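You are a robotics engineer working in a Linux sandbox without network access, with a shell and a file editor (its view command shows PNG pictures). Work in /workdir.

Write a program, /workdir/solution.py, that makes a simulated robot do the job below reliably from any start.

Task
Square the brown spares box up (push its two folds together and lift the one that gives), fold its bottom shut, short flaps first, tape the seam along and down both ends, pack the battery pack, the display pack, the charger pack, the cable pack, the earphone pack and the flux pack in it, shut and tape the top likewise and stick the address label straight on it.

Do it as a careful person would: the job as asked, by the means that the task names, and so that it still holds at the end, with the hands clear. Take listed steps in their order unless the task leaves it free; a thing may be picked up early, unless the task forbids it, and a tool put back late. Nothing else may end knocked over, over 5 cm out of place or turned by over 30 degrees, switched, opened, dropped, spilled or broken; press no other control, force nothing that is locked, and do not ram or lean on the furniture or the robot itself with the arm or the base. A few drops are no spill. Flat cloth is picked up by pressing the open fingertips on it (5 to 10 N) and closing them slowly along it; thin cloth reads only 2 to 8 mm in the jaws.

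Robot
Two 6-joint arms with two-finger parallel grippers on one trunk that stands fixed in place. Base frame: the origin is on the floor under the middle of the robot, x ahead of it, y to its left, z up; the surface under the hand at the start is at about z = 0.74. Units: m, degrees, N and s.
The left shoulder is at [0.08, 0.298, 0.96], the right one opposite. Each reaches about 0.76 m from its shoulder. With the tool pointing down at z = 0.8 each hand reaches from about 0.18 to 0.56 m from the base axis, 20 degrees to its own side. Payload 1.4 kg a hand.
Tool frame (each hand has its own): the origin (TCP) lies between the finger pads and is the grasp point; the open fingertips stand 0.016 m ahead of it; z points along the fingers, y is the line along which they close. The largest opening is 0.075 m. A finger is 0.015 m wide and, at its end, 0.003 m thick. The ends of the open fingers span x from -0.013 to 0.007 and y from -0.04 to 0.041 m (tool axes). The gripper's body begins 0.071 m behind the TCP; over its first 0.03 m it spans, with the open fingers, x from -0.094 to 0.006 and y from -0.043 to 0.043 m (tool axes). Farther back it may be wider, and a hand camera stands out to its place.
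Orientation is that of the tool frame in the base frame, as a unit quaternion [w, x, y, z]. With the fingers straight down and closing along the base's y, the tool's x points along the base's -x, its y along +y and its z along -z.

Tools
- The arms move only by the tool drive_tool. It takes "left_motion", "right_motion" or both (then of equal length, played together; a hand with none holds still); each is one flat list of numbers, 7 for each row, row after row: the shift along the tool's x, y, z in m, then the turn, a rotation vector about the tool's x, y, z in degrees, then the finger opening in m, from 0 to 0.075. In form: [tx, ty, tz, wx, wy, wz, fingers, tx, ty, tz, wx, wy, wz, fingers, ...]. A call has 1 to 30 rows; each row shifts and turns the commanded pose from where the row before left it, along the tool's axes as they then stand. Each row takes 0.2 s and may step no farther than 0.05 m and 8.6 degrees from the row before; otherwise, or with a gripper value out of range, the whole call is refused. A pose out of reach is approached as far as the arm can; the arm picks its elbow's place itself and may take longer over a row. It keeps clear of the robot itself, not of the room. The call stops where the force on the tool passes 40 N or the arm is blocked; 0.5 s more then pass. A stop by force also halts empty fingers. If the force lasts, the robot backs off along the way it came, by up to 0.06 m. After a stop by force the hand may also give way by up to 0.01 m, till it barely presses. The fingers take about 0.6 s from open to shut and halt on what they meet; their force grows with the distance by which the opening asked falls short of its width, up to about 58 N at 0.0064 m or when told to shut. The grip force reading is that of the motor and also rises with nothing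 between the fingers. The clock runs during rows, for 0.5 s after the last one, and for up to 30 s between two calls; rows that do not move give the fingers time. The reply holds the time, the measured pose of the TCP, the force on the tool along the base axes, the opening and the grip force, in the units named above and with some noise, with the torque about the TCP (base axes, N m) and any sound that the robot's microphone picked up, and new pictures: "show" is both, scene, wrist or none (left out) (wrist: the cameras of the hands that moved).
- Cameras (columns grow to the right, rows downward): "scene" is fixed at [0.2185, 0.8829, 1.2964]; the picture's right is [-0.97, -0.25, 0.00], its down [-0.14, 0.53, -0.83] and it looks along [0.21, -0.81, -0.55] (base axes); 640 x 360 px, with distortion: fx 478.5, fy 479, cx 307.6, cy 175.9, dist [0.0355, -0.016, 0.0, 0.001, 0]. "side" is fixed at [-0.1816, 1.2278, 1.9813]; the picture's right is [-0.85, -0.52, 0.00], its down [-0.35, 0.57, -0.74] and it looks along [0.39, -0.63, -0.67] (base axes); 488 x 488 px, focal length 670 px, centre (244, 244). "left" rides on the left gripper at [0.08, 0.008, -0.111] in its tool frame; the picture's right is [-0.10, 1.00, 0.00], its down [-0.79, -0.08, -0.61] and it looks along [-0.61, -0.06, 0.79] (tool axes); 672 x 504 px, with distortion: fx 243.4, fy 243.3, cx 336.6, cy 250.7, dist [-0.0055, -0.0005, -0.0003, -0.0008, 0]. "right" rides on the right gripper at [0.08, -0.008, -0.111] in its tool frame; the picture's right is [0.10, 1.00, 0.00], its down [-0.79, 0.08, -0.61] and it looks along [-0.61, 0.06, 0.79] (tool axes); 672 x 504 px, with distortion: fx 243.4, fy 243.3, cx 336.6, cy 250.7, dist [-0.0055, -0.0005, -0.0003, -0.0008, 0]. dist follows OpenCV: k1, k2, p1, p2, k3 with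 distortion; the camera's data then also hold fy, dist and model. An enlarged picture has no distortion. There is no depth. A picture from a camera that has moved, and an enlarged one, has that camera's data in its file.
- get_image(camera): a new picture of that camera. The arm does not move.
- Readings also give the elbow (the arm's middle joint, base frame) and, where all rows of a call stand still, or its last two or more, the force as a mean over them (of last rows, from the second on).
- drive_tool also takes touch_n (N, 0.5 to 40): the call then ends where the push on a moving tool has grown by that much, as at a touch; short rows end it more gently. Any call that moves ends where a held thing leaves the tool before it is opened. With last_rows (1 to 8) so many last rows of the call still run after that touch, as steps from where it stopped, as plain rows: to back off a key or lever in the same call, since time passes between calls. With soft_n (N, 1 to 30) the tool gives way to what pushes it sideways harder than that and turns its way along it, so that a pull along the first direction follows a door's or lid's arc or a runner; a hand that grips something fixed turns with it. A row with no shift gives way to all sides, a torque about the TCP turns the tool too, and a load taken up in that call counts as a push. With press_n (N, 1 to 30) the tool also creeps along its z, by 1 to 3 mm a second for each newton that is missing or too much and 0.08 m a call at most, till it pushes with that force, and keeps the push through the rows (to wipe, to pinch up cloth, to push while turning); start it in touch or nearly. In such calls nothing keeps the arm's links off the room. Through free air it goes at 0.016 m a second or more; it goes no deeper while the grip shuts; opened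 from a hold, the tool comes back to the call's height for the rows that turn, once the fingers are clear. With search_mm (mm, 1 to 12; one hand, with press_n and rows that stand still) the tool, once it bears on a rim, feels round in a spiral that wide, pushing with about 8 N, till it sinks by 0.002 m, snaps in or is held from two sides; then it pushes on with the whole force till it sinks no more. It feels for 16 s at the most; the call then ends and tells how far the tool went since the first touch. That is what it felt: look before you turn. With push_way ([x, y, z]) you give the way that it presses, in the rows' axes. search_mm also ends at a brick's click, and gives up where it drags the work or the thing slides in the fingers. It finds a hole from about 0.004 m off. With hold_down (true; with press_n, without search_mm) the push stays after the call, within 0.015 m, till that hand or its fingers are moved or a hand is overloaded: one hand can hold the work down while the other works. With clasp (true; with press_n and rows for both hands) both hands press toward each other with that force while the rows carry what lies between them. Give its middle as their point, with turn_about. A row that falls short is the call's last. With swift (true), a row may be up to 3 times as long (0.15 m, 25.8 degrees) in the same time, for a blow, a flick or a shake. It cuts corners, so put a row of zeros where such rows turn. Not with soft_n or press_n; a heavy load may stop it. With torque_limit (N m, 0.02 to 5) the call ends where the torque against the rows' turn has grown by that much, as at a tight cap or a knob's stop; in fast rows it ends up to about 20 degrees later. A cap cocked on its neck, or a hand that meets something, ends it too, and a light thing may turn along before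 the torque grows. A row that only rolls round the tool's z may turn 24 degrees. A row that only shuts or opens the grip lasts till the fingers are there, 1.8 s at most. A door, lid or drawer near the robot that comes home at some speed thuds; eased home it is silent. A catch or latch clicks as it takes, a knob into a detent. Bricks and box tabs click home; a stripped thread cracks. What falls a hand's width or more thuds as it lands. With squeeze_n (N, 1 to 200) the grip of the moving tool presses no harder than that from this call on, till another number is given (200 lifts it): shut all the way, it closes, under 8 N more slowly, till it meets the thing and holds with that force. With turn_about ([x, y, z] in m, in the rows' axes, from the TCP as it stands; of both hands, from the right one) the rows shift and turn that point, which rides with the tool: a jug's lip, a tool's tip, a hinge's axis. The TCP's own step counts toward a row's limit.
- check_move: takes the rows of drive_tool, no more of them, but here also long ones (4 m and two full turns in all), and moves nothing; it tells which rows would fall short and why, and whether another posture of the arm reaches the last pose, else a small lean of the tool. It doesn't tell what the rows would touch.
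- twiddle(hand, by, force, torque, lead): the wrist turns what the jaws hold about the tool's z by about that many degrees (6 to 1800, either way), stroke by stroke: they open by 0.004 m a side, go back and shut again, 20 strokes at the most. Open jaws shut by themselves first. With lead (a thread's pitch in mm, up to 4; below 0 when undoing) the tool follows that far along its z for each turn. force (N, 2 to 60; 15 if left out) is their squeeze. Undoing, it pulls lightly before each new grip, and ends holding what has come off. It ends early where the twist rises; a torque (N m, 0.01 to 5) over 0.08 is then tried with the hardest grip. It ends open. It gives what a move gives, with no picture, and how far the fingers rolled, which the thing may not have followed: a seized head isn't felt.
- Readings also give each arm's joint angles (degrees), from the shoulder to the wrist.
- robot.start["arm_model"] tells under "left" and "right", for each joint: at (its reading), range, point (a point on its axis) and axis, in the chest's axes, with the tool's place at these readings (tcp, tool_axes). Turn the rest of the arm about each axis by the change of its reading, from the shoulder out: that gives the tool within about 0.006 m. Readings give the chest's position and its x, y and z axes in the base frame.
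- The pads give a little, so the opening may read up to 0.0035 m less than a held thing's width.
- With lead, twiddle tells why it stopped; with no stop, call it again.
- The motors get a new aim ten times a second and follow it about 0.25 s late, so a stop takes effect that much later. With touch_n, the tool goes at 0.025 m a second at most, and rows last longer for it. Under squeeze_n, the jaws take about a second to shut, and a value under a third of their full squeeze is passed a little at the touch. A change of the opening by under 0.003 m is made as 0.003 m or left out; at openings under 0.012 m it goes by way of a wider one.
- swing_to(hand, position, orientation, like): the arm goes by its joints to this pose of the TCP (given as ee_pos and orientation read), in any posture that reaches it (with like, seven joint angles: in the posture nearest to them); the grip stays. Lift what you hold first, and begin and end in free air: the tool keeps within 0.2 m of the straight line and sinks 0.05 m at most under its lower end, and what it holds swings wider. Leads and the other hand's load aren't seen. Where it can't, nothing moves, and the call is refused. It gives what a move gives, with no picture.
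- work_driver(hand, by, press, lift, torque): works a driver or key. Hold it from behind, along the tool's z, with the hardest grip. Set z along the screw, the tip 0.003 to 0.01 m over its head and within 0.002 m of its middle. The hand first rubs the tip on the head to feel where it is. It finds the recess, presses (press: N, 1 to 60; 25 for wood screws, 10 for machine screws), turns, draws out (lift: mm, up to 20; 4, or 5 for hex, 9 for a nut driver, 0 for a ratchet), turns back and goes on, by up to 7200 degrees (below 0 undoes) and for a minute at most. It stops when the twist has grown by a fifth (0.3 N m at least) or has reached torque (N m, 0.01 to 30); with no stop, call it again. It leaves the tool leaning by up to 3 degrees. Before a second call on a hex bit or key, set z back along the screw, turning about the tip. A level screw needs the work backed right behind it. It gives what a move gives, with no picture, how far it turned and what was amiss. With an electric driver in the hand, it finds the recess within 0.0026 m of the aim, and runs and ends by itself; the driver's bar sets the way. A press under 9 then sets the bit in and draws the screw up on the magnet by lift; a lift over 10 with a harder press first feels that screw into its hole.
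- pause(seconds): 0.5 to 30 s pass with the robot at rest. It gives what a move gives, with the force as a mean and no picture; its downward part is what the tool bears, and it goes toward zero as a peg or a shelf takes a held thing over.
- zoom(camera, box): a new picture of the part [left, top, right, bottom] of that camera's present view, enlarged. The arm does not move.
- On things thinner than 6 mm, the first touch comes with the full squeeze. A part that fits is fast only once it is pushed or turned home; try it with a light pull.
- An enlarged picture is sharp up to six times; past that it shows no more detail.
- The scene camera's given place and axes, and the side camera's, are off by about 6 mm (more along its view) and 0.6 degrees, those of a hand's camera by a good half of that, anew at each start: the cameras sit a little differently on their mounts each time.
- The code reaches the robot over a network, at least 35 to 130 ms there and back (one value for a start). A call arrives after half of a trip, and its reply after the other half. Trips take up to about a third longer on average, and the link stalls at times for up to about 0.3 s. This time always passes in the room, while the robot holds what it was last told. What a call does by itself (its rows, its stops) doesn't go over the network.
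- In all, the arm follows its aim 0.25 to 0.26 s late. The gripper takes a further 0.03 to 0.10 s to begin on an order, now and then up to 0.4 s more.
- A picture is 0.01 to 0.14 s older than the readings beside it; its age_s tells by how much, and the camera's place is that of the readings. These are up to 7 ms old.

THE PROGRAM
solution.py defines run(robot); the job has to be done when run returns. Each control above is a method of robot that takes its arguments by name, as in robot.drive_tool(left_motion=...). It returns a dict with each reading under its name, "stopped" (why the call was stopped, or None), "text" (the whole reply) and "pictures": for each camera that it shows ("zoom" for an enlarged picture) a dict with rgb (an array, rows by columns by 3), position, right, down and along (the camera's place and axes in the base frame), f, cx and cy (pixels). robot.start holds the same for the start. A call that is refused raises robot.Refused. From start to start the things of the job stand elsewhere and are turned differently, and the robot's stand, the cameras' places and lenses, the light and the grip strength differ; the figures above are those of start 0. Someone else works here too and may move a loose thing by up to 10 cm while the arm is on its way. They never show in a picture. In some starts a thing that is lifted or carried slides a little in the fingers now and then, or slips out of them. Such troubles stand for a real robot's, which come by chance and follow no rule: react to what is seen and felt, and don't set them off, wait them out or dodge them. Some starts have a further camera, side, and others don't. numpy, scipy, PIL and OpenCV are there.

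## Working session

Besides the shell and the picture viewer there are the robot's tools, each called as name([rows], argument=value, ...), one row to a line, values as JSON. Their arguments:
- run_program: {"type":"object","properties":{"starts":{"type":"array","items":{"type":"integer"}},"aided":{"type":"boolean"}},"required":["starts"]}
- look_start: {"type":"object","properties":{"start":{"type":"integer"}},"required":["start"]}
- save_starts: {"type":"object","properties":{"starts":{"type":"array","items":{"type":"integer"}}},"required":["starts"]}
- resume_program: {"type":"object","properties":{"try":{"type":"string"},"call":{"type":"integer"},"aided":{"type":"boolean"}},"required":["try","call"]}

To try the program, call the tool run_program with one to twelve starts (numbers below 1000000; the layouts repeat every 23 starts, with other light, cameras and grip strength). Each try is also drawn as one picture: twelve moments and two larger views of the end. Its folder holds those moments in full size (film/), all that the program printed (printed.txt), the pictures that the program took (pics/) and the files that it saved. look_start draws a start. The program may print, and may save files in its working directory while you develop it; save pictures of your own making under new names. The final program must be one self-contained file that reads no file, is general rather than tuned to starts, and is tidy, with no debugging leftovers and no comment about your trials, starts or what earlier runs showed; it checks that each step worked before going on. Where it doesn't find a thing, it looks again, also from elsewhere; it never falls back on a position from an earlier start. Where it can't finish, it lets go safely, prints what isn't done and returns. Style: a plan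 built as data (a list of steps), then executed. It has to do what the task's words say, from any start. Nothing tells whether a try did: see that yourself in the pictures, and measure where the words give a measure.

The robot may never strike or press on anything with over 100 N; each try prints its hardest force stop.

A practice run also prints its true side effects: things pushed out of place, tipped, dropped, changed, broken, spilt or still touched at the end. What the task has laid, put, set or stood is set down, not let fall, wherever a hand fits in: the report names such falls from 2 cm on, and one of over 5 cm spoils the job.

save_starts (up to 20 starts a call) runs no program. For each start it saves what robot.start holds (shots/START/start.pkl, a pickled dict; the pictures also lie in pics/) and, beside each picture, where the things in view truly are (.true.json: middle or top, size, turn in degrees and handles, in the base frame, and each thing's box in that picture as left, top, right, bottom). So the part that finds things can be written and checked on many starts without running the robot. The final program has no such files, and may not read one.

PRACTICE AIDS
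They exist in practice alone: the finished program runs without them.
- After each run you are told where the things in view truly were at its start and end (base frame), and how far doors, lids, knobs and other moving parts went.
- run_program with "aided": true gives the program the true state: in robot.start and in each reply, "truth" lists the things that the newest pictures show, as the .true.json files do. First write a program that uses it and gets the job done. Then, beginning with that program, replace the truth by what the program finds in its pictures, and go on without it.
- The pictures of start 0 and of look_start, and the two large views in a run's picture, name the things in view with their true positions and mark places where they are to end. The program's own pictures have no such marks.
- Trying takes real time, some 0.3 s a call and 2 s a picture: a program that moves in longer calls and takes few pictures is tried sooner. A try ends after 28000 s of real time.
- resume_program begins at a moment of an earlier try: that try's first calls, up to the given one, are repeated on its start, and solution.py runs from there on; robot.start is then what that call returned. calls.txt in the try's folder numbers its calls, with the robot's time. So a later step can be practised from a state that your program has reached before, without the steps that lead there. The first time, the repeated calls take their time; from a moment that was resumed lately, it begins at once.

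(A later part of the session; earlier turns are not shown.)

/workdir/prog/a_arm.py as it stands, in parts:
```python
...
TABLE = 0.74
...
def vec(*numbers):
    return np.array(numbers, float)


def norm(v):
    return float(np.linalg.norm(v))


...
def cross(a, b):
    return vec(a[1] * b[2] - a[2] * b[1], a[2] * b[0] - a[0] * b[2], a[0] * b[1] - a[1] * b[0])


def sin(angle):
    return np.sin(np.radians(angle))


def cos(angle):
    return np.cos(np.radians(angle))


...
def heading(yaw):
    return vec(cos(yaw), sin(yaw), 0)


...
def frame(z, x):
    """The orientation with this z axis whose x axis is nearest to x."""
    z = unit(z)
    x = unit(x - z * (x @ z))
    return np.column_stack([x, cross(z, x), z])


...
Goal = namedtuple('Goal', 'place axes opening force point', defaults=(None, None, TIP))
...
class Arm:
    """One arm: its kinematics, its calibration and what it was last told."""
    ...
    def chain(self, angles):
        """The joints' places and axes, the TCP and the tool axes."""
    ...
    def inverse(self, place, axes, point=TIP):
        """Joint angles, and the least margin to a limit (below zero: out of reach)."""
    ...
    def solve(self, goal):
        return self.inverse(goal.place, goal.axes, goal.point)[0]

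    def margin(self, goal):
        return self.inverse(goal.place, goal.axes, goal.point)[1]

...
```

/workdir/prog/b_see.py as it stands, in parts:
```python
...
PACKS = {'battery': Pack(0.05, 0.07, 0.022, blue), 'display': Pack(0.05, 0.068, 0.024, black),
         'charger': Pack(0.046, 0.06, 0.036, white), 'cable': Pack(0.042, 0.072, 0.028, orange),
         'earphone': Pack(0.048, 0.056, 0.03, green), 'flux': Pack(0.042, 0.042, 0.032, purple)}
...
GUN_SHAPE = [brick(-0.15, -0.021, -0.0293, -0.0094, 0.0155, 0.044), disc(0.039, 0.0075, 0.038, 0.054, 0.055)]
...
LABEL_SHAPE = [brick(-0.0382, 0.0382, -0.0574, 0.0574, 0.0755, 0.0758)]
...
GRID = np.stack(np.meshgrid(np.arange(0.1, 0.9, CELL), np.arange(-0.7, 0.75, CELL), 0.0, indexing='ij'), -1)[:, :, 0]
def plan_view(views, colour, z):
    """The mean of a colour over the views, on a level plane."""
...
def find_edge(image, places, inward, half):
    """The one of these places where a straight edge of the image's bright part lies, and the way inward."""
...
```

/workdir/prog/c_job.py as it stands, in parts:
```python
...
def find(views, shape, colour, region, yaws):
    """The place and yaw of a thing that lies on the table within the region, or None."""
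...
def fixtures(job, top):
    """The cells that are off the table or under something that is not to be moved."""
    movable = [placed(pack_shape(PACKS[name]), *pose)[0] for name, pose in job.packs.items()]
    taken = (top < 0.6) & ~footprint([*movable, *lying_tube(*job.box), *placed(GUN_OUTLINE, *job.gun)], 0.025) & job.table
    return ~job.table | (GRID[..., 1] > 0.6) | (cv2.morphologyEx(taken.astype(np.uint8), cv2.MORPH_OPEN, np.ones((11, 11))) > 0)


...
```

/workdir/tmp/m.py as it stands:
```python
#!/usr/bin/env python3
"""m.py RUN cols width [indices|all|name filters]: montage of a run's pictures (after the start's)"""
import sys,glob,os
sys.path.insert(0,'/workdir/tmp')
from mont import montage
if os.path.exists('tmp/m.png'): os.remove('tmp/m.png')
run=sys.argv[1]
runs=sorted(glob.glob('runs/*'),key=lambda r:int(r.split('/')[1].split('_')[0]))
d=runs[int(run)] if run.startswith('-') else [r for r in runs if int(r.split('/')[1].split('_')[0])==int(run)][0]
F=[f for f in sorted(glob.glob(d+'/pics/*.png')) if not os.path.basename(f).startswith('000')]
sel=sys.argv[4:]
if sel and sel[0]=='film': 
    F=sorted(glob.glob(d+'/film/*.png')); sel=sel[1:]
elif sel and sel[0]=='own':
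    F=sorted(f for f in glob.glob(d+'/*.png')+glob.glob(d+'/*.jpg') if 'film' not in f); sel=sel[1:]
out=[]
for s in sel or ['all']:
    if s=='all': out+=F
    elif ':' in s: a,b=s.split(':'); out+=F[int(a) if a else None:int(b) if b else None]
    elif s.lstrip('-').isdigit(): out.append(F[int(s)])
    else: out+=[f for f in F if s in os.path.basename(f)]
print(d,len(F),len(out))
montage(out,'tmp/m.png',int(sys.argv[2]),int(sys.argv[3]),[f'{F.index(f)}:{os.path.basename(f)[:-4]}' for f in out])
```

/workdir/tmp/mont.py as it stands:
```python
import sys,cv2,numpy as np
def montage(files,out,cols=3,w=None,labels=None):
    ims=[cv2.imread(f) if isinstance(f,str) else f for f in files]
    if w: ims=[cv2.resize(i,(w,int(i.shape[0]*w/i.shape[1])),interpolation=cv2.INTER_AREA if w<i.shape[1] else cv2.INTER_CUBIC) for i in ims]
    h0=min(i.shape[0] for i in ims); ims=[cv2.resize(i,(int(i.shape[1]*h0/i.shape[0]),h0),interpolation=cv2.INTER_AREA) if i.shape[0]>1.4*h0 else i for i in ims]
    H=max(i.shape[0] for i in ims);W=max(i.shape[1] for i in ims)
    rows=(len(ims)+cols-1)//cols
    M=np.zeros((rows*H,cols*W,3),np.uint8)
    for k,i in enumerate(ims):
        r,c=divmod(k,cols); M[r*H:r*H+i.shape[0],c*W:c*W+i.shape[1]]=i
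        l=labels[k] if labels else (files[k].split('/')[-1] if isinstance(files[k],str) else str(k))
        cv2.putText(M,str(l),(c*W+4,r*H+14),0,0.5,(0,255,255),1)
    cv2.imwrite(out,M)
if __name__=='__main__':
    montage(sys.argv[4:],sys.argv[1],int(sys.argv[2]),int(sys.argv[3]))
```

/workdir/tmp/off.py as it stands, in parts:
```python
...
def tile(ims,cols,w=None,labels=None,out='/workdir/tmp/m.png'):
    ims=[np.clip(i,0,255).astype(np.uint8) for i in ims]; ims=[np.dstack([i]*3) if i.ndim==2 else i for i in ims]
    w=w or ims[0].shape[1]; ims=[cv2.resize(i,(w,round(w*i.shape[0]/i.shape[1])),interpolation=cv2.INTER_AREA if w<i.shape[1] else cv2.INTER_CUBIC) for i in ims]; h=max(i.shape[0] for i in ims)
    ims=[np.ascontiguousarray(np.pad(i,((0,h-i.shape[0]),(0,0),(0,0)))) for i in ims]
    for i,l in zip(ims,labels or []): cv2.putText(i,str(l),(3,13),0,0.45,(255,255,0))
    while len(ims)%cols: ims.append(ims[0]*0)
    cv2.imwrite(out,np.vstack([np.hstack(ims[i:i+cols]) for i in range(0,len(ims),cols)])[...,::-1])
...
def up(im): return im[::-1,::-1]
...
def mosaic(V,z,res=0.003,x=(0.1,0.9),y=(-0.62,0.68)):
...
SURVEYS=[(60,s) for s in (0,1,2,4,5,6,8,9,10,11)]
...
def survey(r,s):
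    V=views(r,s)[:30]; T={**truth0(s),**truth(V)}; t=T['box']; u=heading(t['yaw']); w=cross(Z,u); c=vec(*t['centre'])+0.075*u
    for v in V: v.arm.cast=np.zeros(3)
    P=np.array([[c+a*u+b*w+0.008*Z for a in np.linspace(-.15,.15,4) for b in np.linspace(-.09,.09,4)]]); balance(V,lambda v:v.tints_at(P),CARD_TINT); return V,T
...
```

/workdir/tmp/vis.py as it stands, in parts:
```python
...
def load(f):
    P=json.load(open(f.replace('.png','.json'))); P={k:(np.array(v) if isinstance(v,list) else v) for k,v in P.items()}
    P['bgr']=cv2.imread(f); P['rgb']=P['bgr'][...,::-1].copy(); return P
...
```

```bash
cd /workdir && ls runs/049_start12/ runs/049_start12/film; head -c 1500 runs/049_start12/printed.txt; python3 tmp/m.py 49 3 488 film side; ls shots | tr '\n' ' '
```

```text
runs/049_start12/:
calls.txt
film
film.png
pics
printed.txt
shots.pkl
solution.py
state.jsonl

runs/049_start12/film:
00_221s.png
01_233s.png
02_233s.png
03_246s.png
04_246s.png
05_255s.png
06_255s.png
07_266s.png
08_278s.png
09_282s.png
10_282s.png
11_282s.png
[215]  roller uvz=[37.  0. 10.] n=-3 Fuvz=[3. 4. 2.] centre err [-2. -1.  3.] handle err [-7. -4.  1.] box [0.393, -0.079, 0.864] -33.0 90 F=90 B=90
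220 holdB [ 1. -1. -3.]
221 holdB [ 1. -2. -2.]
222 holdB [ 1. -2.  0.]
[223] B roller uvz=[37.  0. 10.] n=-3 Fuvz=[4. 4. 2.] centre err [-2. -0.  3.] handle err [-7. -3.  1.] box [0.393, -0.079, 0.864] -33.0 90 F=90 B=90
224 a=90 n=-6 at=[24. -1. 10.] e=-4,1 N=5.0 T=0.6 S=-0.6 Fn=6 Ft=-2 rip
225 a=90 n=-10 at=[12. -1.  9.] e=-6,1 N=5.0 T=0.4 S=-0.4 Fn=5 Ft=-2
226 a=90 n=-14 at=[ 4. -0.  8.] e=-4,0 N=5.0 T=0.0 S=0.0 Fn=4 Ft=-2 rip
227 a=90 n=-18 at=[-4. -0.  7.] e=-2,0 N=5.0 T=-0.2 S=0.3 Fn=5 Ft=-1
228 a=90 n=-22 at=[-11.   1.   7.] e=1,-1 N=5.0 T=-0.3 S=0.5 Fn=4 Ft=-1 rip
229 a=90 n=-27 at=[-25.   0.   6.] e=-3,-0 N=5.0 T=-0.2 S=0.3 Fn=5 Ft=-1
230 a=90 n=-31 at=[-33.  -1.   5.] e=-1,1 N=5.0 T=-0.5 S=0.5 Fn=4 Ft=-1
231 a=90 n=-35 at=[-42.  -2.   4.] e=-0,2 N=5.0 T=-0.8 S=1.1 Fn=6 Ft=1 rip
232 a=90 n=-39 at=[-52.   0.   3.] e=-0,-0 N=5.0 T=-1.2 S=2.0 Fn=4 Ft=-0
233 a=90 n=-43 at=[-64.   0.   3.] e=-2,-0 N=5.0 T=-1.2 S=2.0 Fn=5 Ft=-0
234 a=90 n=-47 at=[-74.   1.   2.] e=-2,-1 N=5.0 T=-1.5 S=2.3 Fn=4 Ft=0
235 a=90 n=-52 at=[-81.   2.   2.] e=1,-2 N=5.0 T=-1.6 S=2.4 Fn=5 Ft=-1
236 a=90 n=-56 at=[-90.   1.   2.] e=2,-1 N=5.0 T=-1.0 S=1.5 Fn=5 Ft=-1 rip
[237]  roller uvz=[-90.   1.   2.] n=-56 Fuvz=[ 1. -1.  2.] centre err [-3. -2.  4.] handle err [-5. -3. -2.] box [0.393, -0.079, 0.864] -33.0 90 F=90 B=90
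239 a=90 n=-57 at=[-104.   -3runs/049_start12 12 0
0 1 10 11 12 13 14 15 16 17 18 19 2 20 21 22 3 4 5 6 7 8 9 Traceback (most recent call last):
  File "/workdir/tmp/m.py", line 23, in <module>
    montage(out,'tmp/m.png',int(sys.argv[2]),int(sys.argv[3]),[f'{F.index(f)}:{os.path.basename(f)[:-4]}' for f in out])
    ~~~~~~~^^^^^^^^^^^^^^^^^^^^^^^^^^^^^^^^^^^^^^^^^^^^^^^^^^^^^^^^^^^^^^^^^^^^^^^^^^^^^^^^^^^^^^^^^^^^^^^^^^^^^^^^^^^^^
  File "/workdir/tmp/mont.py", line 5, in montage
    h0=min(i.shape[0] for i in ims); ims=[cv2.resize(i,(int(i.shape[1]*h0/i.shape[0]),h0),interpolation=cv2.INTER_AREA) if i.shape[0]>1.4*h0 else i for i in ims]
ValueError: min() iterable argument is empty
```

View /workdir/start0/pics/000_side.png

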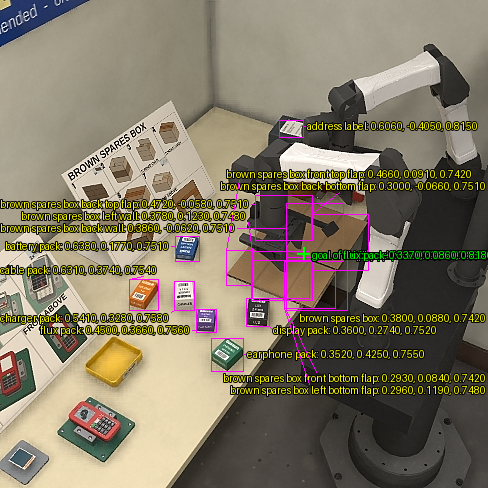

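```bash
cd /workdir && python3 tmp/m.py 49 2 700 film 0 7 9 11; tail -c 1900 runs/049_start12/printed.txt
```

```text
runs/049_start12 12 4
[-90.   1.   2.] n=-56 Fuvz=[ 1. -1.  2.] centre err [-3. -2.  4.] handle err [-5. -3. -2.] box [0.393, -0.079, 0.864] -33.0 90 F=90 B=90
239 a=90 n=-57 at=[-104.   -3.    3.] e=-2,3 N=3.0 T=-0.4 S=0.7 Fn=1 Ft=-1
240 a=90 n=-57 at=[-109.    1.   12.] e=1,-1 N=1.5 T=-1.5 S=2.2 Fn=0 Ft=-3
241 a=110 n=-57 at=[-113.   -0.   12.] e=5,0 N=1.5 T=-1.1 S=1.6 Fn=-1 Ft=-2
242 a=150 n=-57 at=[-119.   -3.    8.] e=5,3 N=1.5 T=-0.5 S=1.0 Fn=-2 Ft=-1
243 a=180 n=-57 at=[-126.    6.   10.] e=13,-6 N=1.5 T=-0.0 S=2.0 Fn=1 Ft=-3
245 a=180 n=-57 at=[-119.   -2.   -2.] e=6,2 N=3.0 T=1.0 S=2.0 Fn=1 Ft=-3
246 a=180 n=-57 at=[-119.    6.   -4.] e=10,-6 N=4.0 T=2.2 S=3.5 Fn=2 Ft=-3
247 a=180 n=-57 at=[-118.   10.   -5.] e=15,-10 N=5.0 T=2.8 S=3.3 Fn=3 Ft=-5 rip
248 a=180 n=-57 at=[-118.   10.   -5.] e=21,-10 N=5.0 T=3.7 S=2.7 Fn=4 Ft=-6
249 a=180 n=-57 at=[-123.   -3.  -50.] e=-18,3 N=5.0 T=5.5 S=3.1 Fn=4 Ft=0
250 a=180 n=-57 at=[-123.   -9.  -55.] e=-17,9 N=5.0 T=2.9 S=0.9 Fn=1 Ft=-1
251 a=180 n=-57 at=[-122.   -6.  -52.] e=-8,6 N=5.0 T=1.6 S=0.9 Fn=1 Ft=-0 rip
252 a=180 n=-57 at=[-121.   -1.  -49.] e=1,1 N=5.0 T=1.2 S=1.4 Fn=4 Ft=-3
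253 a=180 n=-57 at=[-122.    2.  -54.] e=2,-2 N=5.0 T=1.7 S=2.2 Fn=4 Ft=-3
[254]  roller uvz=[-122.    2.  -54.] n=-57 Fuvz=[-4. -1. -1.] centre err [-6. -3.  2.] handle err [-8. -5. -2.] box [0.393, -0.08, 0.864] -33.0 90 F=90 B=90
256 a=180 n=-52 at=[-122.    5.  -52.] e=5,-5 N=5.0 T=1.7 S=1.8 Fn=5 Ft=1
257 a=180 n=-47 at=[-121.    4.  -51.] e=6,-4 N=5.0 T=1.5 S=0.9 Fn=6 Ft=2
258 a=180 n=-42 at=[-121.    2.  -55.] e=2,-2 N=5.0 T=1.9 S=0.9 Fn=6 Ft=1
259 a=180 n=-37 at=[-122.    3.  -55.] e=2,-3 N=5.0 T=1.8 S=0.5 Fn=6 Ft=2 snap
260 a=180 n=-32 at=[-119.    2.  -53.] e=4,-2 N=5.0 T=1.5 S=-0.2 Fn=5 Ft=2
[261]  roller uvz=[-119.    2.  -53.] n=-32 Fuvz=[-5. -1. -5.] centre err [-8. -4.  1.] handle err [-10.  -3.  -2.] box [0.398, -0.083, 0.864] -31.0 90 F=90 B=90
```

View /workdir/tmp/m.png

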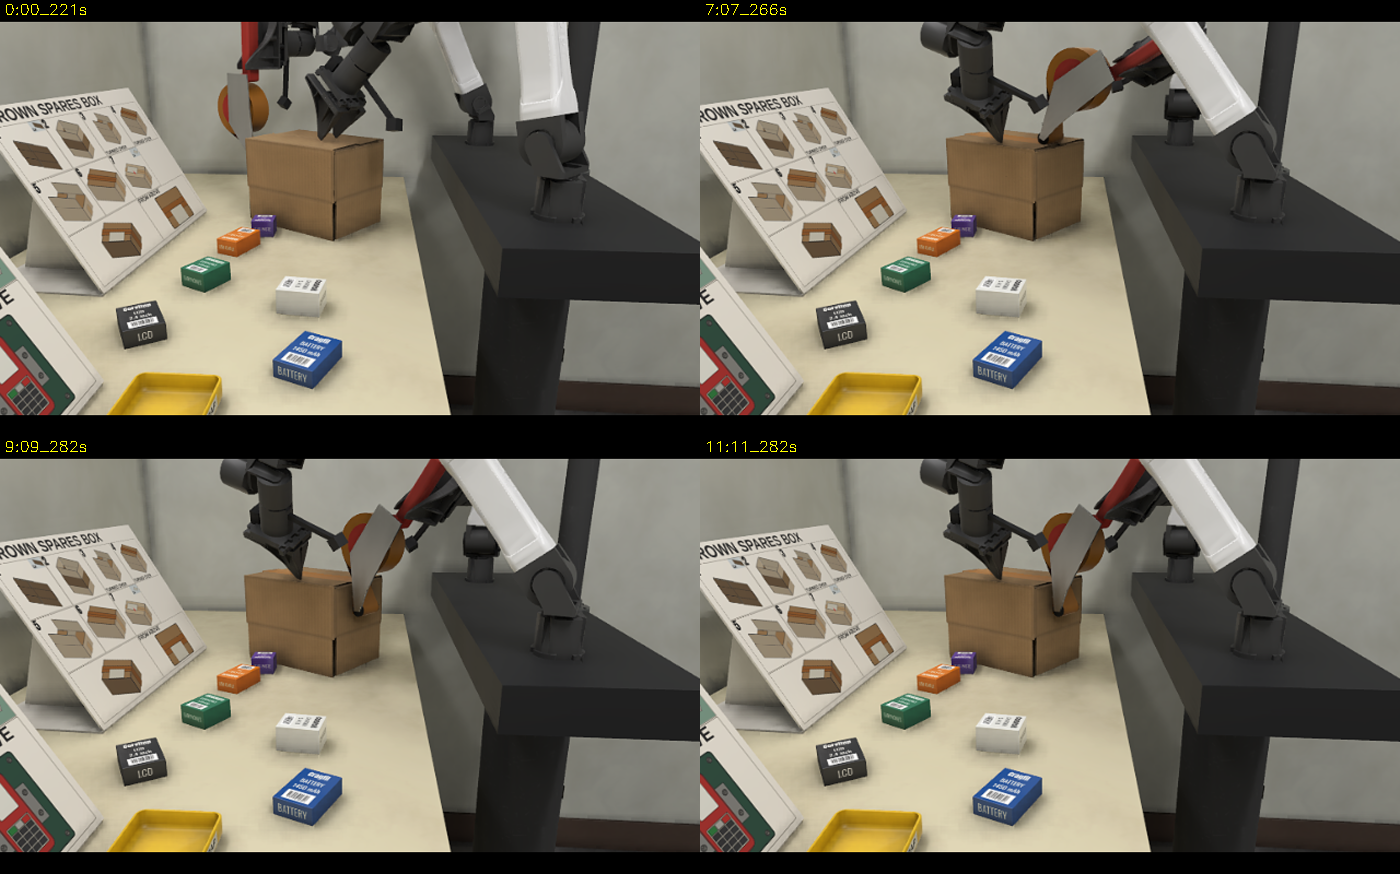

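```bash
cd /workdir && cat > tmp/mkjobs.py <<'E'
exec(open('/workdir/tmp/off.py').read())
import types
def log(*a): pass
out={}
for r,s in SURVEYS+[(61,x) for x in (3,7,14,15,17,20,21,22)]:
    V,T=survey(r,s); job=types.SimpleNamespace()
    top=plan_view(V,cream,TABLE)
    near, way = find_edge(top, [vec(x, 0, 0) for x in np.arange(0.11, 0.48, 0.002)], 0, 0.42)
    side, left = find_edge(top, [near + 0.3 * way + y * Y for y in np.arange(-0.64, -0.3, 0.002)], 90, 0.27)
    job.edge, job.wall, job.depth = near[0], side[1], (GRID - near) @ way
    job.table = (job.depth > 0) & (job.depth < 0.65) & ((GRID - side) @ left > 0)
    job.gun = find(V, GUN_SHAPE, scarlet, job.table & (GRID[..., 1] < 0.1), range(-180, 180, 8))
    job.label = find(V, LABEL_SHAPE, white, job.table & (GRID[..., 1] < job.wall + 0.26), range(-180, 0, 10))
    job.packs={n:vec(*T[n+' pack']['centre'][:2],T[n+' pack']['yaw']) for n in PACKS if n+' pack' in T}
    t=T['box']; job.box=vec(*(vec(*t['centre'])+0.075*heading(t['yaw']))[:2],t['yaw'],2)
    job.fixed=fixtures(job,top); job.top=top; job.mosaic=mosaic(V,TABLE,0.004,(0.1,0.9),(-0.7,0.75)); out[s]=job.__dict__
    print(s,round(job.edge,3),round(job.wall,3),job.gun.round(3),job.label.round(3),flush=True)
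pickle.dump(out,open('/workdir/tmp/jobs.pkl','wb'))
E
python3 tmp/mkjobs.py && cat > tmp/q.py <<'E'
exec(open('/workdir/tmp/off.py').read())
J=pickle.load(open('tmp/jobs.pkl','rb')); ims=[]
for s,j in sorted(J.items()):
    im=j['mosaic'][:200,:362].copy(); f=up(j['fixed'])[:200,:362].astype(np.uint8); im[cv2.morphologyEx(f,cv2.MORPH_GRADIENT,np.ones((2,2)))>0]=(255,0,255); ims.append(im[:,70:])
tile(ims,4,380,sorted(J))
E
python3 tmp/q.py
```

```text
0 0.278 -0.491 [ 0.459 -0.237  0.009] [  0.597  -0.412 -83.784]
1 0.188 -0.532 [ 0.453 -0.278 -6.035] [  0.49   -0.448 -92.455]
2 0.288 -0.544 [ 0.488 -0.352  0.154] [  0.712  -0.436 -81.196]
4 0.188 -0.436 [ 0.37  -0.207 -3.415] [   0.618   -0.256 -118.457]
5 0.28 -0.536 [ 0.475 -0.284 -8.457] [  0.593  -0.45  -92.205]
6 0.18 -0.535 [ 0.357 -0.299  5.989] [  0.576  -0.447 -85.99 ]
8 0.22 -0.492 [ 0.415 -0.24  -4.624] [  0.539  -0.408 -92.704]
9 0.34 -0.44 [ 0.518 -0.196  0.63 ] [  0.663  -0.349 -91.529]
10 0.18 -0.482 [ 0.378 -0.234 -1.454] [  0.482  -0.399 -94.54 ]
11 0.33 -0.435 [ 0.541 -0.165 -0.536] [  0.673  -0.349 -81.849]
3 0.192 -0.531 [ 0.391 -0.293  2.871] [  0.506  -0.441 -89.53 ]
7 0.194 -0.489 [ 0.39  -0.248  2.534] [  0.505  -0.398 -89.693]
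14 0.28 -0.44 [ 0.481 -0.203 -0.647] [   0.71    -0.32  -119.715]
15 0.184 -0.532 [ 0.372 -0.301 23.44 ] [   0.621   -0.378 -114.309]
17 0.144 -0.435 [ 0.371 -0.195  2.329] [  0.479  -0.353 -89.272]
20 0.138 -0.485 [ 0.393 -0.229 -6.814] [  0.312  -0.405 -88.573]
21 0.24 -0.588 [  0.426  -0.34  -13.513] [  0.677  -0.431 -58.439]
22 0.272 -0.588 [ 0.472 -0.348  2.249] [  0.585  -0.496 -89.85 ]
```

View /workdir/tmp/m.png

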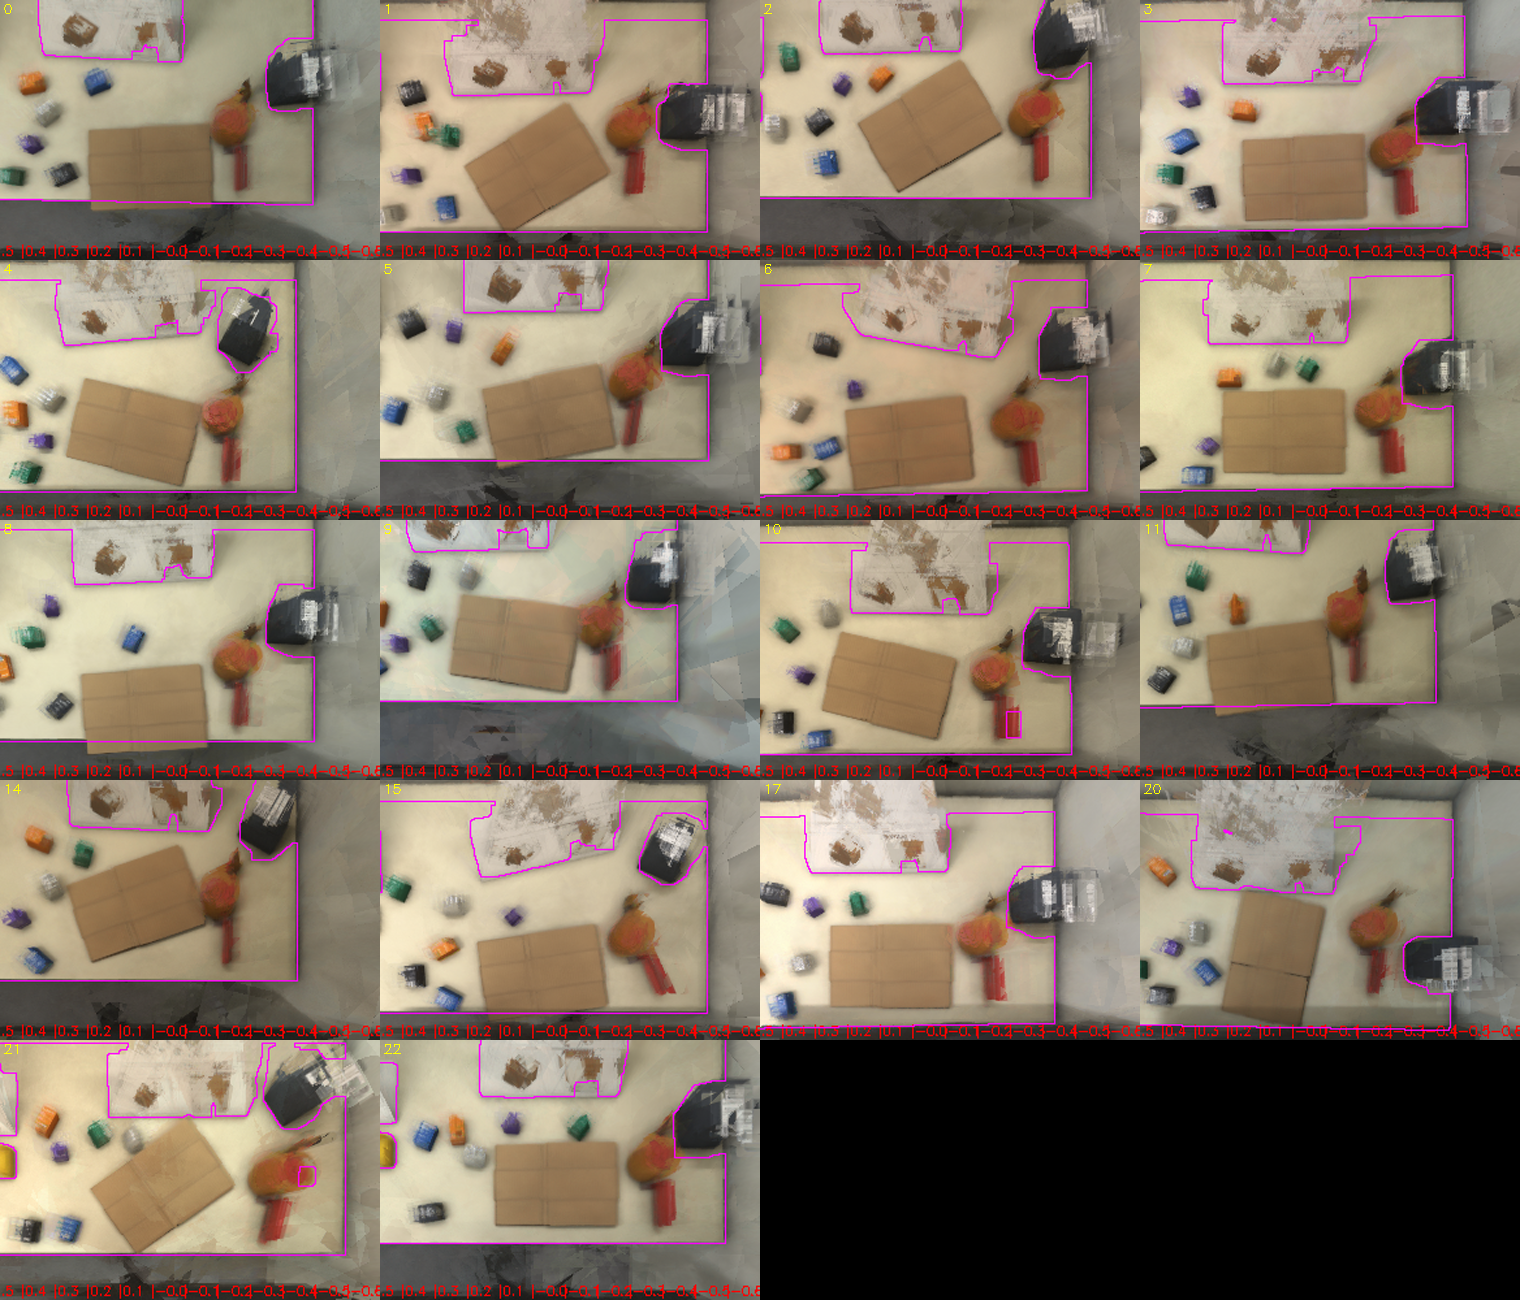

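```bash
cd /workdir && cat > tmp/q.py <<'E'
exec(open('/workdir/tmp/off.py').read())
import pickle
ims=[]
for s in (0,5):
  S=pickle.load(open(f'shots/{s}/start.pkl','rb'))
  for c in ('scene','side'):
    if c not in S['pictures']: continue
    P=S['pictures'][c]; im=cv2.resize(np.array(P['rgb']),None,fx=2,fy=2,interpolation=cv2.INTER_CUBIC); im=np.clip(255*(im/255)**0.55,0,255).astype(np.uint8)
    def pr(p):
        d=p-np.array(P['position']); z=d@P['along']; return (int(2*(P['cx']+P['f']*(d@P['right'])/z)),int(2*(P['cy']+P['f']*(d@P['down'])/z)))
    for x,z,col in((0.14,0.893,(0,255,0)),(0.14,0.833,(0,255,255))):
        cv2.line(im,pr(vec(x,-0.45,z)),pr(vec(x,0.45,z)),col,1)
    ims.append(im[:720,-640:])
tile(ims[:3],3,520)
E
python3 tmp/q.py
```

```text
(no output)
```

View /workdir/tmp/m.png

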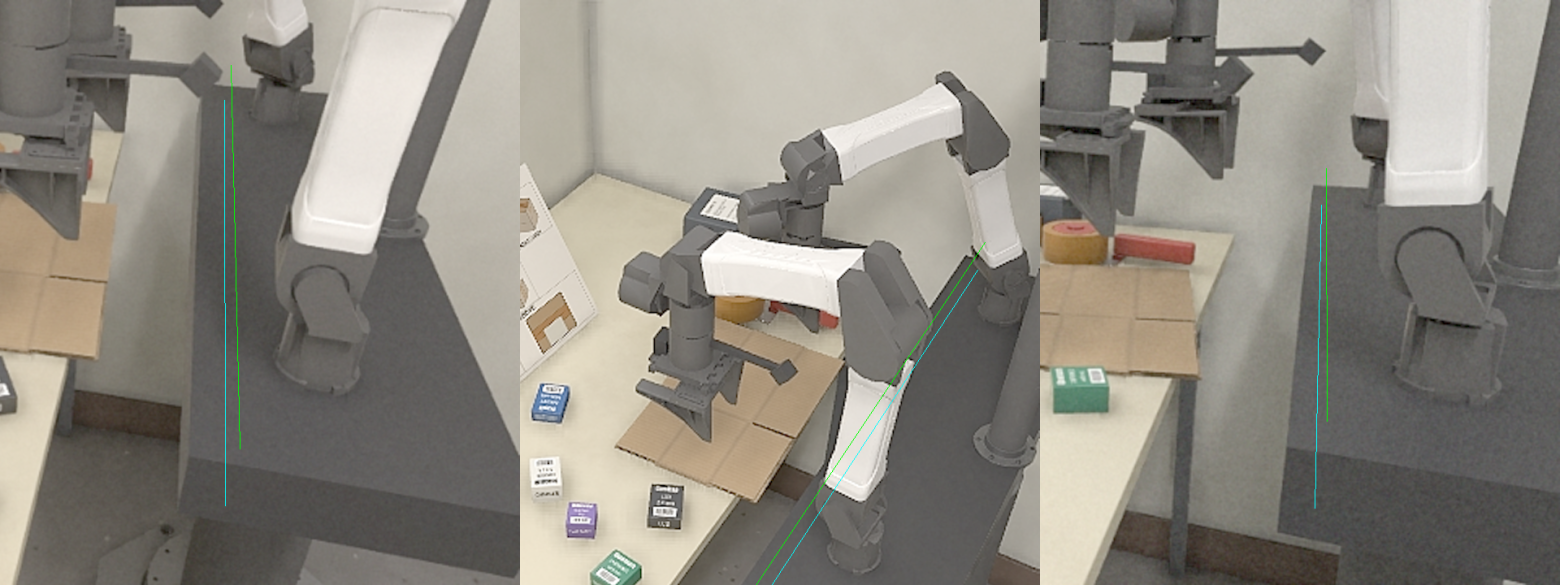

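```bash
cd /workdir && cat > tmp/q.py <<'E'
exec(open('/workdir/tmp/off.py').read())
from scipy.optimize import least_squares
def ray(s,c,px):
    P=pickle.load(open(f'shots/{s}/start.pkl','rb'))['pictures'][c]; W=2*P['rgb'].shape[1]; k=640/520
    return P,((W-640+px[0]*k)/2,px[1]*k/2)
obs=[(*ray(0,'scene',(200,85)),-1),(*ray(0,'scene',(189,458)),1),(*ray(5,'scene',(1313-1040,186)),-1),(*ray(5,'scene',(1290-1040,448)),1),(*ray(0,'side',(968-520,256)),-1)]
def res(q):
    o=[]
    for P,px,s in obs:
        d=vec(q[0],s*q[1],q[2])-P['position']; z=d@P['along']; o+=[P['cx']+P['f']*(d@P['right'])/z-px[0],P['cy']+P['f']*(d@P['down'])/z-px[1]]
    return o
r=least_squares(res,[0.16,0.42,0.88]); print(r.x,np.round(r.fun))
E
python3 tmp/q.py
```

```text
[0.1643 0.4356 0.8627] [ 8. -0.  6.  0. -3.  1. -6. -0. -2.  0.]
```

```bash
cd /workdir && cat > tmp/t1.py <<'E'
exec(open('/workdir/tmp/off.py').read())
L,R=Arm('left',1),Arm('right',-1)
GRIP,ROLLER=vec(-0.05,-0.018,-0.009),vec(0.1415,-0.0505,0)
def held(beta):
    A=frame(sin(beta)*X-cos(beta)*Z,X).T; return A,-A@GRIP
def gun_axes(u,n):
    gx=-Z*cos(n)-u*sin(n); gy=-Z*sin(n)+u*cos(n); return np.column_stack([gx,gy,cross(gx,gy)])
def pts(arm,q):
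    P,_,p,A=arm.chain(q); S=[P[1],P[2],P[3],P[4],p+A@vec(-0.044,0,-0.08)]
    return np.concatenate([np.linspace(a,b,6) for a,b in zip(S,S[1:])]),p,A
def ev(x,y,yaw,top,beta=0,nn=-57):
    u=heading(yaw); v=cross(Z,u); c=vec(x,y,top); A,t=held(beta); m=[];beam=[];cl=[]
    gB=Goal(c-0.01*u+0.058*v,frame(0.45*u-Z-0.55*v,-u)); gA=Goal(c-0.02*u,frame(u-Z,-u))
    for s,z,n in ((0.145,-0.055,0),(0.126,0.014,0),(0.037,0.012,-4),(-0.03,0.012,-30),(-0.1,0.012,nn),(-0.126,-0.057,nn),(-0.145,-0.055,-35)):
        G=gun_axes(u,n); g=Goal(c+s*u+z*Z,G@A.T,point=t+A@ROLLER); q,mm=R.inverse(g.place,g.axes,g.point); m.append(mm)
        P,p,AA=pts(R,q); cam=p+AA@vec(0.095,0,-0.12)
        d=np.linalg.norm(np.maximum(np.c_[P[8:,0]-0.168,P[8:,2]-0.866],0),axis=1).min()-0.035
        dc=np.linalg.norm(np.maximum([cam[0]-0.168,cam[2]-0.866],0))-0.018
        beam.append(min(d,dc,cam[2]-0.018-0.74))
        PL=pts(L,L.solve(gA if s>0.03 else gB))[0]; gp=np.array([g.place+G@(vec(a,b,0)-ROLLER) for a,b in((-0.15,-0.018),(-0.1,-0.018),(0.039,0.0075))])
        cl.append(np.linalg.norm(PL[:,None]-np.r_[P,gp][None],axis=2).min())
    return min(m),min(L.margin(gA),L.margin(gB)),min(beam),min(cl),int(np.argmin(m))
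if __name__=='__main__':
  for top in (0.915,0.842):
    for yaw in (-25,-33,-41,-49):
        print('top',top,'yaw',yaw)
        for x in (0.42,0.45,0.48,0.51,0.54):
            print(x,' | '.join('%3.0f(%d) %3.0f %4.0f %3.0f'%(a,k,b,c*1000,d*1000) for y in (-0.1,-0.06,-0.02,0.02,0.06) for a,b,c,d,k in [ev(x,y,yaw,top)]))
E
python3 tmp/t1.py
```

```text
top 0.915 yaw -25
0.42   5(5)  46   61 118 |  13(5)  46   61 118 |  18(5)  46   61 118 |  21(5)  44   61 112 |  24(5)  42   61  80
0.45   6(5)  38   78 118 |  14(5)  41   78 118 |  19(5)  41   78 118 |  21(5)  40   78 108 |  24(5)  38   78  75
0.48   8(5)  13  100 118 |  16(5)  28  100 118 |  19(5)  35  100 118 |  21(5)  35  100 102 |  25(5)  33  100  75
0.51  11(5) -12  113 118 |  18(5)   2  113 118 |  19(5)  13  113 118 |  22(1)  21  113  96 |  13(1)  26  113  69
0.54   5(1) -38  113 121 |   4(1) -25  113 117 |   1(1) -14  113 112 |  -5(1)  -6  113  90 | -13(1)  -2  113  64
top 0.915 yaw -33
0.42  15(5)  37   61 118 |  19(5)  38   61 118 |  21(5)  38   61  97 |  25(5)  36   61  64 |  29(5)  34   61  33
0.45  16(5)  14   77 118 |  19(5)  29   77 113 |  22(5)  32   77  89 |  25(5)  31   77  63 |  29(5)  29   77  32
0.48  18(5) -11   99 117 |  19(5)   3   99 104 |  22(5)  15   99  79 |  25(5)  23   99  54 |  30(5)  22   99  33
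0.51  18(5) -37  113 117 |  20(5) -23  113  94 |  23(5) -13  113  73 |  26(5)  -5  113  47 |  30(5)   0  113  19
0.54  19(5) -63  113 111 |  21(5) -50  113  90 |  24(5) -40  113  65 |  23(1) -32  113  42 |  15(1) -28  113  26
top 0.915 yaw -41
0.42  19(5)  14   62  98 |  22(5)  28   62  75 |  25(5)  28   62  54 |  30(5)  27   62  24 |  35(5)  25   62  17
0.45  19(5) -11   80  87 |  22(5)   4   80  63 |  26(5)  16   80  39 |  30(5)  20   80  24 |  35(5)  18   80  19
0.48  20(5) -36  102  76 |  23(5) -22  102  56 |  26(5) -11  102  34 |  31(5)  -3  102   9 |  36(5)   3  102  21
0.51  21(5) -62  113  74 |  24(5) -49  113  48 |  27(5) -38  113  26 |  32(5) -31  113  22 |  37(5) -25  113  14
0.54  21(5) -89  113  66 |  25(5) -76  113  50 |  28(5) -66  113  28 |  33(5) -58  113  16 |  38(5) -53  113  16
top 0.915 yaw -49
0.42  22(5) -11   66  51 |  26(5)   4   66  23 |  31(5)  16   66  16 |  36(5)  16   66  17 |  41(5)  14   66  22
0.45  23(5) -37   85  39 |  27(5) -22   85  29 |  31(5) -10   85  16 |  36(5)  -1   85  22 |  42(5)   4   85  26
0.48  24(5) -63  108  35 |  27(5) -49  108  13 |  32(5) -37  108  15 |  37(5) -28  108  14 |  43(5) -22  108  14
0.51  24(5) -89  113  35 |  28(5) -75  113  28 |  33(5) -64  113  24 |  38(5) -56  113  17 |  44(5) -50  113  28
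0.54  26(5) -115  114  36 |  30(5) -102  114  28 |  34(5) -92  115   6 |  39(5) -84  115  17 |  46(5) -79  115  21
top 0.842 yaw -25
0.42 -24(5)  60   16 118 | -14(5)  61   16 118 |  -6(5)  56   16 118 |   1(5)  49   16 118 |   7(5)  42   16  86
0.45 -22(5)  54   40 118 | -13(5)  56   40 118 |  -6(5)  56   40 118 |   1(5)  54   40 118 |   7(5)  48   40  86
0.48 -20(5)  35   40 118 | -11(5)  50   40 118 |  -4(5)  50   40 118 |   2(5)  49   40 111 |   8(5)  47   40  85
0.51 -17(5)   9   40 118 |  -9(5)  24   40 118 |  -3(5)  35   40 118 |   3(5)  43   40 107 |   9(5)  41   40  81
0.54 -13(5) -18   40 117 |  -7(5)  -4   40 118 |  -1(5)   7   40 116 |   5(5)  15   40  95 |  10(0)  20   40  74
top 0.842 yaw -33
0.42 -12(5)  51   15 118 |  -5(5)  52   15 118 |   2(5)  52   15 107 |   8(5)  48   15  76 |  14(5)  42   15  44
0.45 -11(5)  37   40 118 |  -4(5)  46   40 118 |   2(5)  46   40  98 |   9(5)  45   40  74 |  15(5)  43   40  51
0.48 -10(5)  10   40 118 |  -3(5)  25   40 110 |   3(5)  37   40  92 |   9(5)  39   40  66 |  16(5)  37   40  43
0.51  -8(5) -16   40 115 |  -1(5)  -2   40  99 |   5(5)   9   40  77 |  11(5)  18   40  59 |  17(5)  23   40  41
0.54  -5(5) -44   40 111 |   1(5) -30   40  91 |   6(5) -19   40  73 |  12(5) -11   40  48 |  18(5)  -6   40  26
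top 0.842 yaw -41
0.42  -3(5)  37   18 109 |   3(5)  43   18  85 |   9(5)  43   18  63 |  16(5)  41   18  45 |  22(5)  39   18  27
0.45  -3(5)  11   40  91 |   4(5)  26   40  77 |  10(5)  36   40  54 |  16(5)  35   40  34 |  23(5)  33   40  28
0.48  -1(5) -16   40  84 |   5(5)  -1   40  60 |  11(5)  11   40  42 |  17(5)  19   40  32 |  23(5)  25   40  26
0.51   0(5) -43   40  73 |   6(5) -29   40  59 |  12(5) -18   40  33 |  18(5)  -9   40  12 |  25(5)  -4   40  22
0.54   2(5) -70   40  69 |   8(5) -57   40  47 |  14(5) -46   40  30 |  20(5) -38   41  25 |  26(5) -33   41   4
top 0.842 yaw -49
0.42   4(5)  11   26  57 |  11(5)  27   26  45 |  17(5)  32   26  27 |  23(5)  31   26  30 |  29(0)  29   26  48
0.45   5(5) -16   40  47 |  11(5)  -1   40  26 |  17(5)  12   40  25 |  24(5)  22   40  31 |  31(5)  22   40  43
0.48   6(5) -43   40  40 |  12(5) -28   40  24 |  18(5) -16   40  10 |  25(5)  -7   40  27 |  32(5)  -1   40  33
0.51   8(5) -70   40  31 |  14(5) -56   40  14 |  20(5) -45   40  16 |  26(5) -36   40  12 |  33(5) -30   40  33
0.54  10(5) -97   42  27 |  15(5) -84   43  19 |  21(5) -73   44  11 |  28(5) -65   44  26 |  35(5) -59   45  41
```

```bash
cd /workdir && cat > tmp/q.py <<'E'
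exec(open('/workdir/tmp/t1.py').read().split("if __name__")[0])
for beta,nn in ((0,-54),(10,-56),(16,-56)):
  for top in (0.915,0.842):
    for yaw in (-27,-33):
        print('beta',beta,nn,'top',top,'yaw',yaw)
        for x in (0.41,0.45,0.48):
            print(x,' | '.join('%3.0f(%d) %3.0f %4.0f %3.0f'%(a,k,b,c*1000,d*1000) for y in (-0.06,-0.03,0,0.03) for a,b,c,d,k in [ev(x,y,yaw,top,beta,nn)]))
E
python3 tmp/q.py
```

```text
beta 0 -54 top 0.915 yaw -27
0.41  16(5)  46   62 118 |  22(5)  46   62 118 |  23(5)  45   62 118 |  25(5)  43   62  96
0.45  17(5)  39   82 118 |  22(5)  39   82 118 |  23(5)  39   82 111 |  25(5)  37   82  92
0.48  19(5)  22  104 118 |  22(5)  31  104 118 |  23(5)  33  104 105 |  25(5)  32  104  85
beta 0 -54 top 0.915 yaw -33
0.41  22(5)  40   62 118 |  23(5)  40   62 108 |  25(5)  39   62  87 |  27(5)  37   62  62
0.45  22(5)  29   82 116 |  23(5)  32   82  96 |  25(5)  31   82  77 |  28(5)  30   82  58
0.48  22(5)   3  104 103 |  24(5)  12  104  89 |  26(5)  19  104  69 |  28(5)  23  104  49
beta 0 -54 top 0.842 yaw -27
0.41  -9(5)  60    9 118 |  -4(5)  56    9 118 |   1(5)  50    9 118 |   6(5)  45    9 103
0.45  -8(5)  53   49 118 |  -3(5)  54   49 118 |   2(5)  53   49 118 |   6(5)  52   49  99
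0.48  -6(5)  45   49 118 |  -2(5)  48   49 118 |   3(5)  47   49 115 |   7(5)  46   49  95
beta 0 -54 top 0.842 yaw -33
0.41  -3(5)  54    8 118 |   2(5)  54    8 115 |   6(5)  49    8  96 |  11(5)  44    8  73
0.45  -2(5)  46   48 118 |   3(5)  46   48 106 |   7(5)  46   48  87 |  12(5)  45   48  67
0.48  -1(5)  25   49 110 |   4(5)  35   49  96 |   8(5)  39   49  82 |  12(5)  39   49  64
beta 10 -56 top 0.915 yaw -27
0.41  23(5)  46   67 118 |  29(5)  46   67 118 |  36(5)  45   67 118 |  38(5)  43   67  95
0.45  23(5)  39   77 118 |  30(5)  39   77 118 |  35(5)  39   77 111 |  37(5)  37   77  89
0.48  24(5)  22   93 118 |  30(1)  31   93 118 |  27(1)  33   93 104 |  22(1)  32   93  85
beta 10 -56 top 0.915 yaw -33
0.41  31(5)  40   67 118 |  37(5)  40   67 107 |  39(5)  39   67  83 |  41(5)  37   67  59
0.45  31(5)  29   77 114 |  36(5)  32   77  95 |  38(5)  31   77  77 |  41(5)  30   77  58
0.48  32(5)   3   93 104 |  36(5)  12   93  86 |  38(5)  19   93  67 |  41(5)  23   93  48
beta 10 -56 top 0.842 yaw -27
0.41   9(5)  60   -6 118 |  12(5)  56   -6 118 |  16(5)  50   -6 118 |  20(5)  45   -6 101
0.45   8(5)  53   25 118 |  12(5)  54   25 118 |  16(5)  53   25 118 |  20(5)  52   25 100
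0.48   8(5)  45   50 118 |  12(5)  48   50 118 |  16(5)  47   50 113 |  20(5)  46   50  93
beta 10 -56 top 0.842 yaw -33
0.41  14(5)  54   -6 118 |  18(5)  54   -6 115 |  22(5)  49   -6  94 |  26(5)  44   -6  70
0.45  13(5)  46   24 118 |  17(5)  46   24 105 |  21(5)  46   24  85 |  25(5)  45   24  67
0.48  13(5)  25   51 110 |  17(5)  35   51  97 |  21(5)  39   51  80 |  25(5)  39   51  61
beta 16 -56 top 0.915 yaw -27
0.41  28(5)  46   75 118 |  34(5)  46   75 118 |  40(0)  45   75 118 |  43(0)  43   75  95
0.45  27(5)  39   79 118 |  32(1)  39   79 118 |  30(1)  39   79 111 |  25(1)  37   79  89
0.48   8(1)  22   92 118 |   8(1)  31   92 118 |   5(1)  33   92 104 |   1(1)  32   92  85
beta 16 -56 top 0.915 yaw -33
0.41  36(5)  40   75 118 |  41(5)  40   75 107 |  41(5)  39   75  83 |  41(5)  37   75  59
0.45  36(5)  29   79 114 |  41(0)  32   79  95 |  44(0)  31   79  77 |  45(1)  30   79  58
0.48  29(1)   3   91 104 |  29(1)  12   91  86 |  26(1)  19   91  67 |  22(1)  23   91  48
beta 16 -56 top 0.842 yaw -27
0.41  21(5)  60    2 118 |  24(5)  56    2 118 |  27(5)  50    2 118 |  31(5)  45    2 101
0.45  19(5)  53   16 118 |  22(5)  54   16 118 |  26(5)  53   16 118 |  29(5)  52   16 100
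0.48  18(5)  45   43 118 |  22(5)  48   43 118 |  25(5)  47   43 113 |  29(5)  46   43  93
beta 16 -56 top 0.842 yaw -33
0.41  26(5)  54    2 118 |  30(5)  54    2 115 |  33(5)  49    2  94 |  37(5)  44    2  70
0.45  24(5)  46   16 118 |  28(5)  46   16 105 |  31(5)  46   16  85 |  35(5)  45   16  67
0.48  24(5)  25   42 110 |  27(5)  35   42  97 |  31(5)  39   42  80 |  35(5)  39   42  61
```

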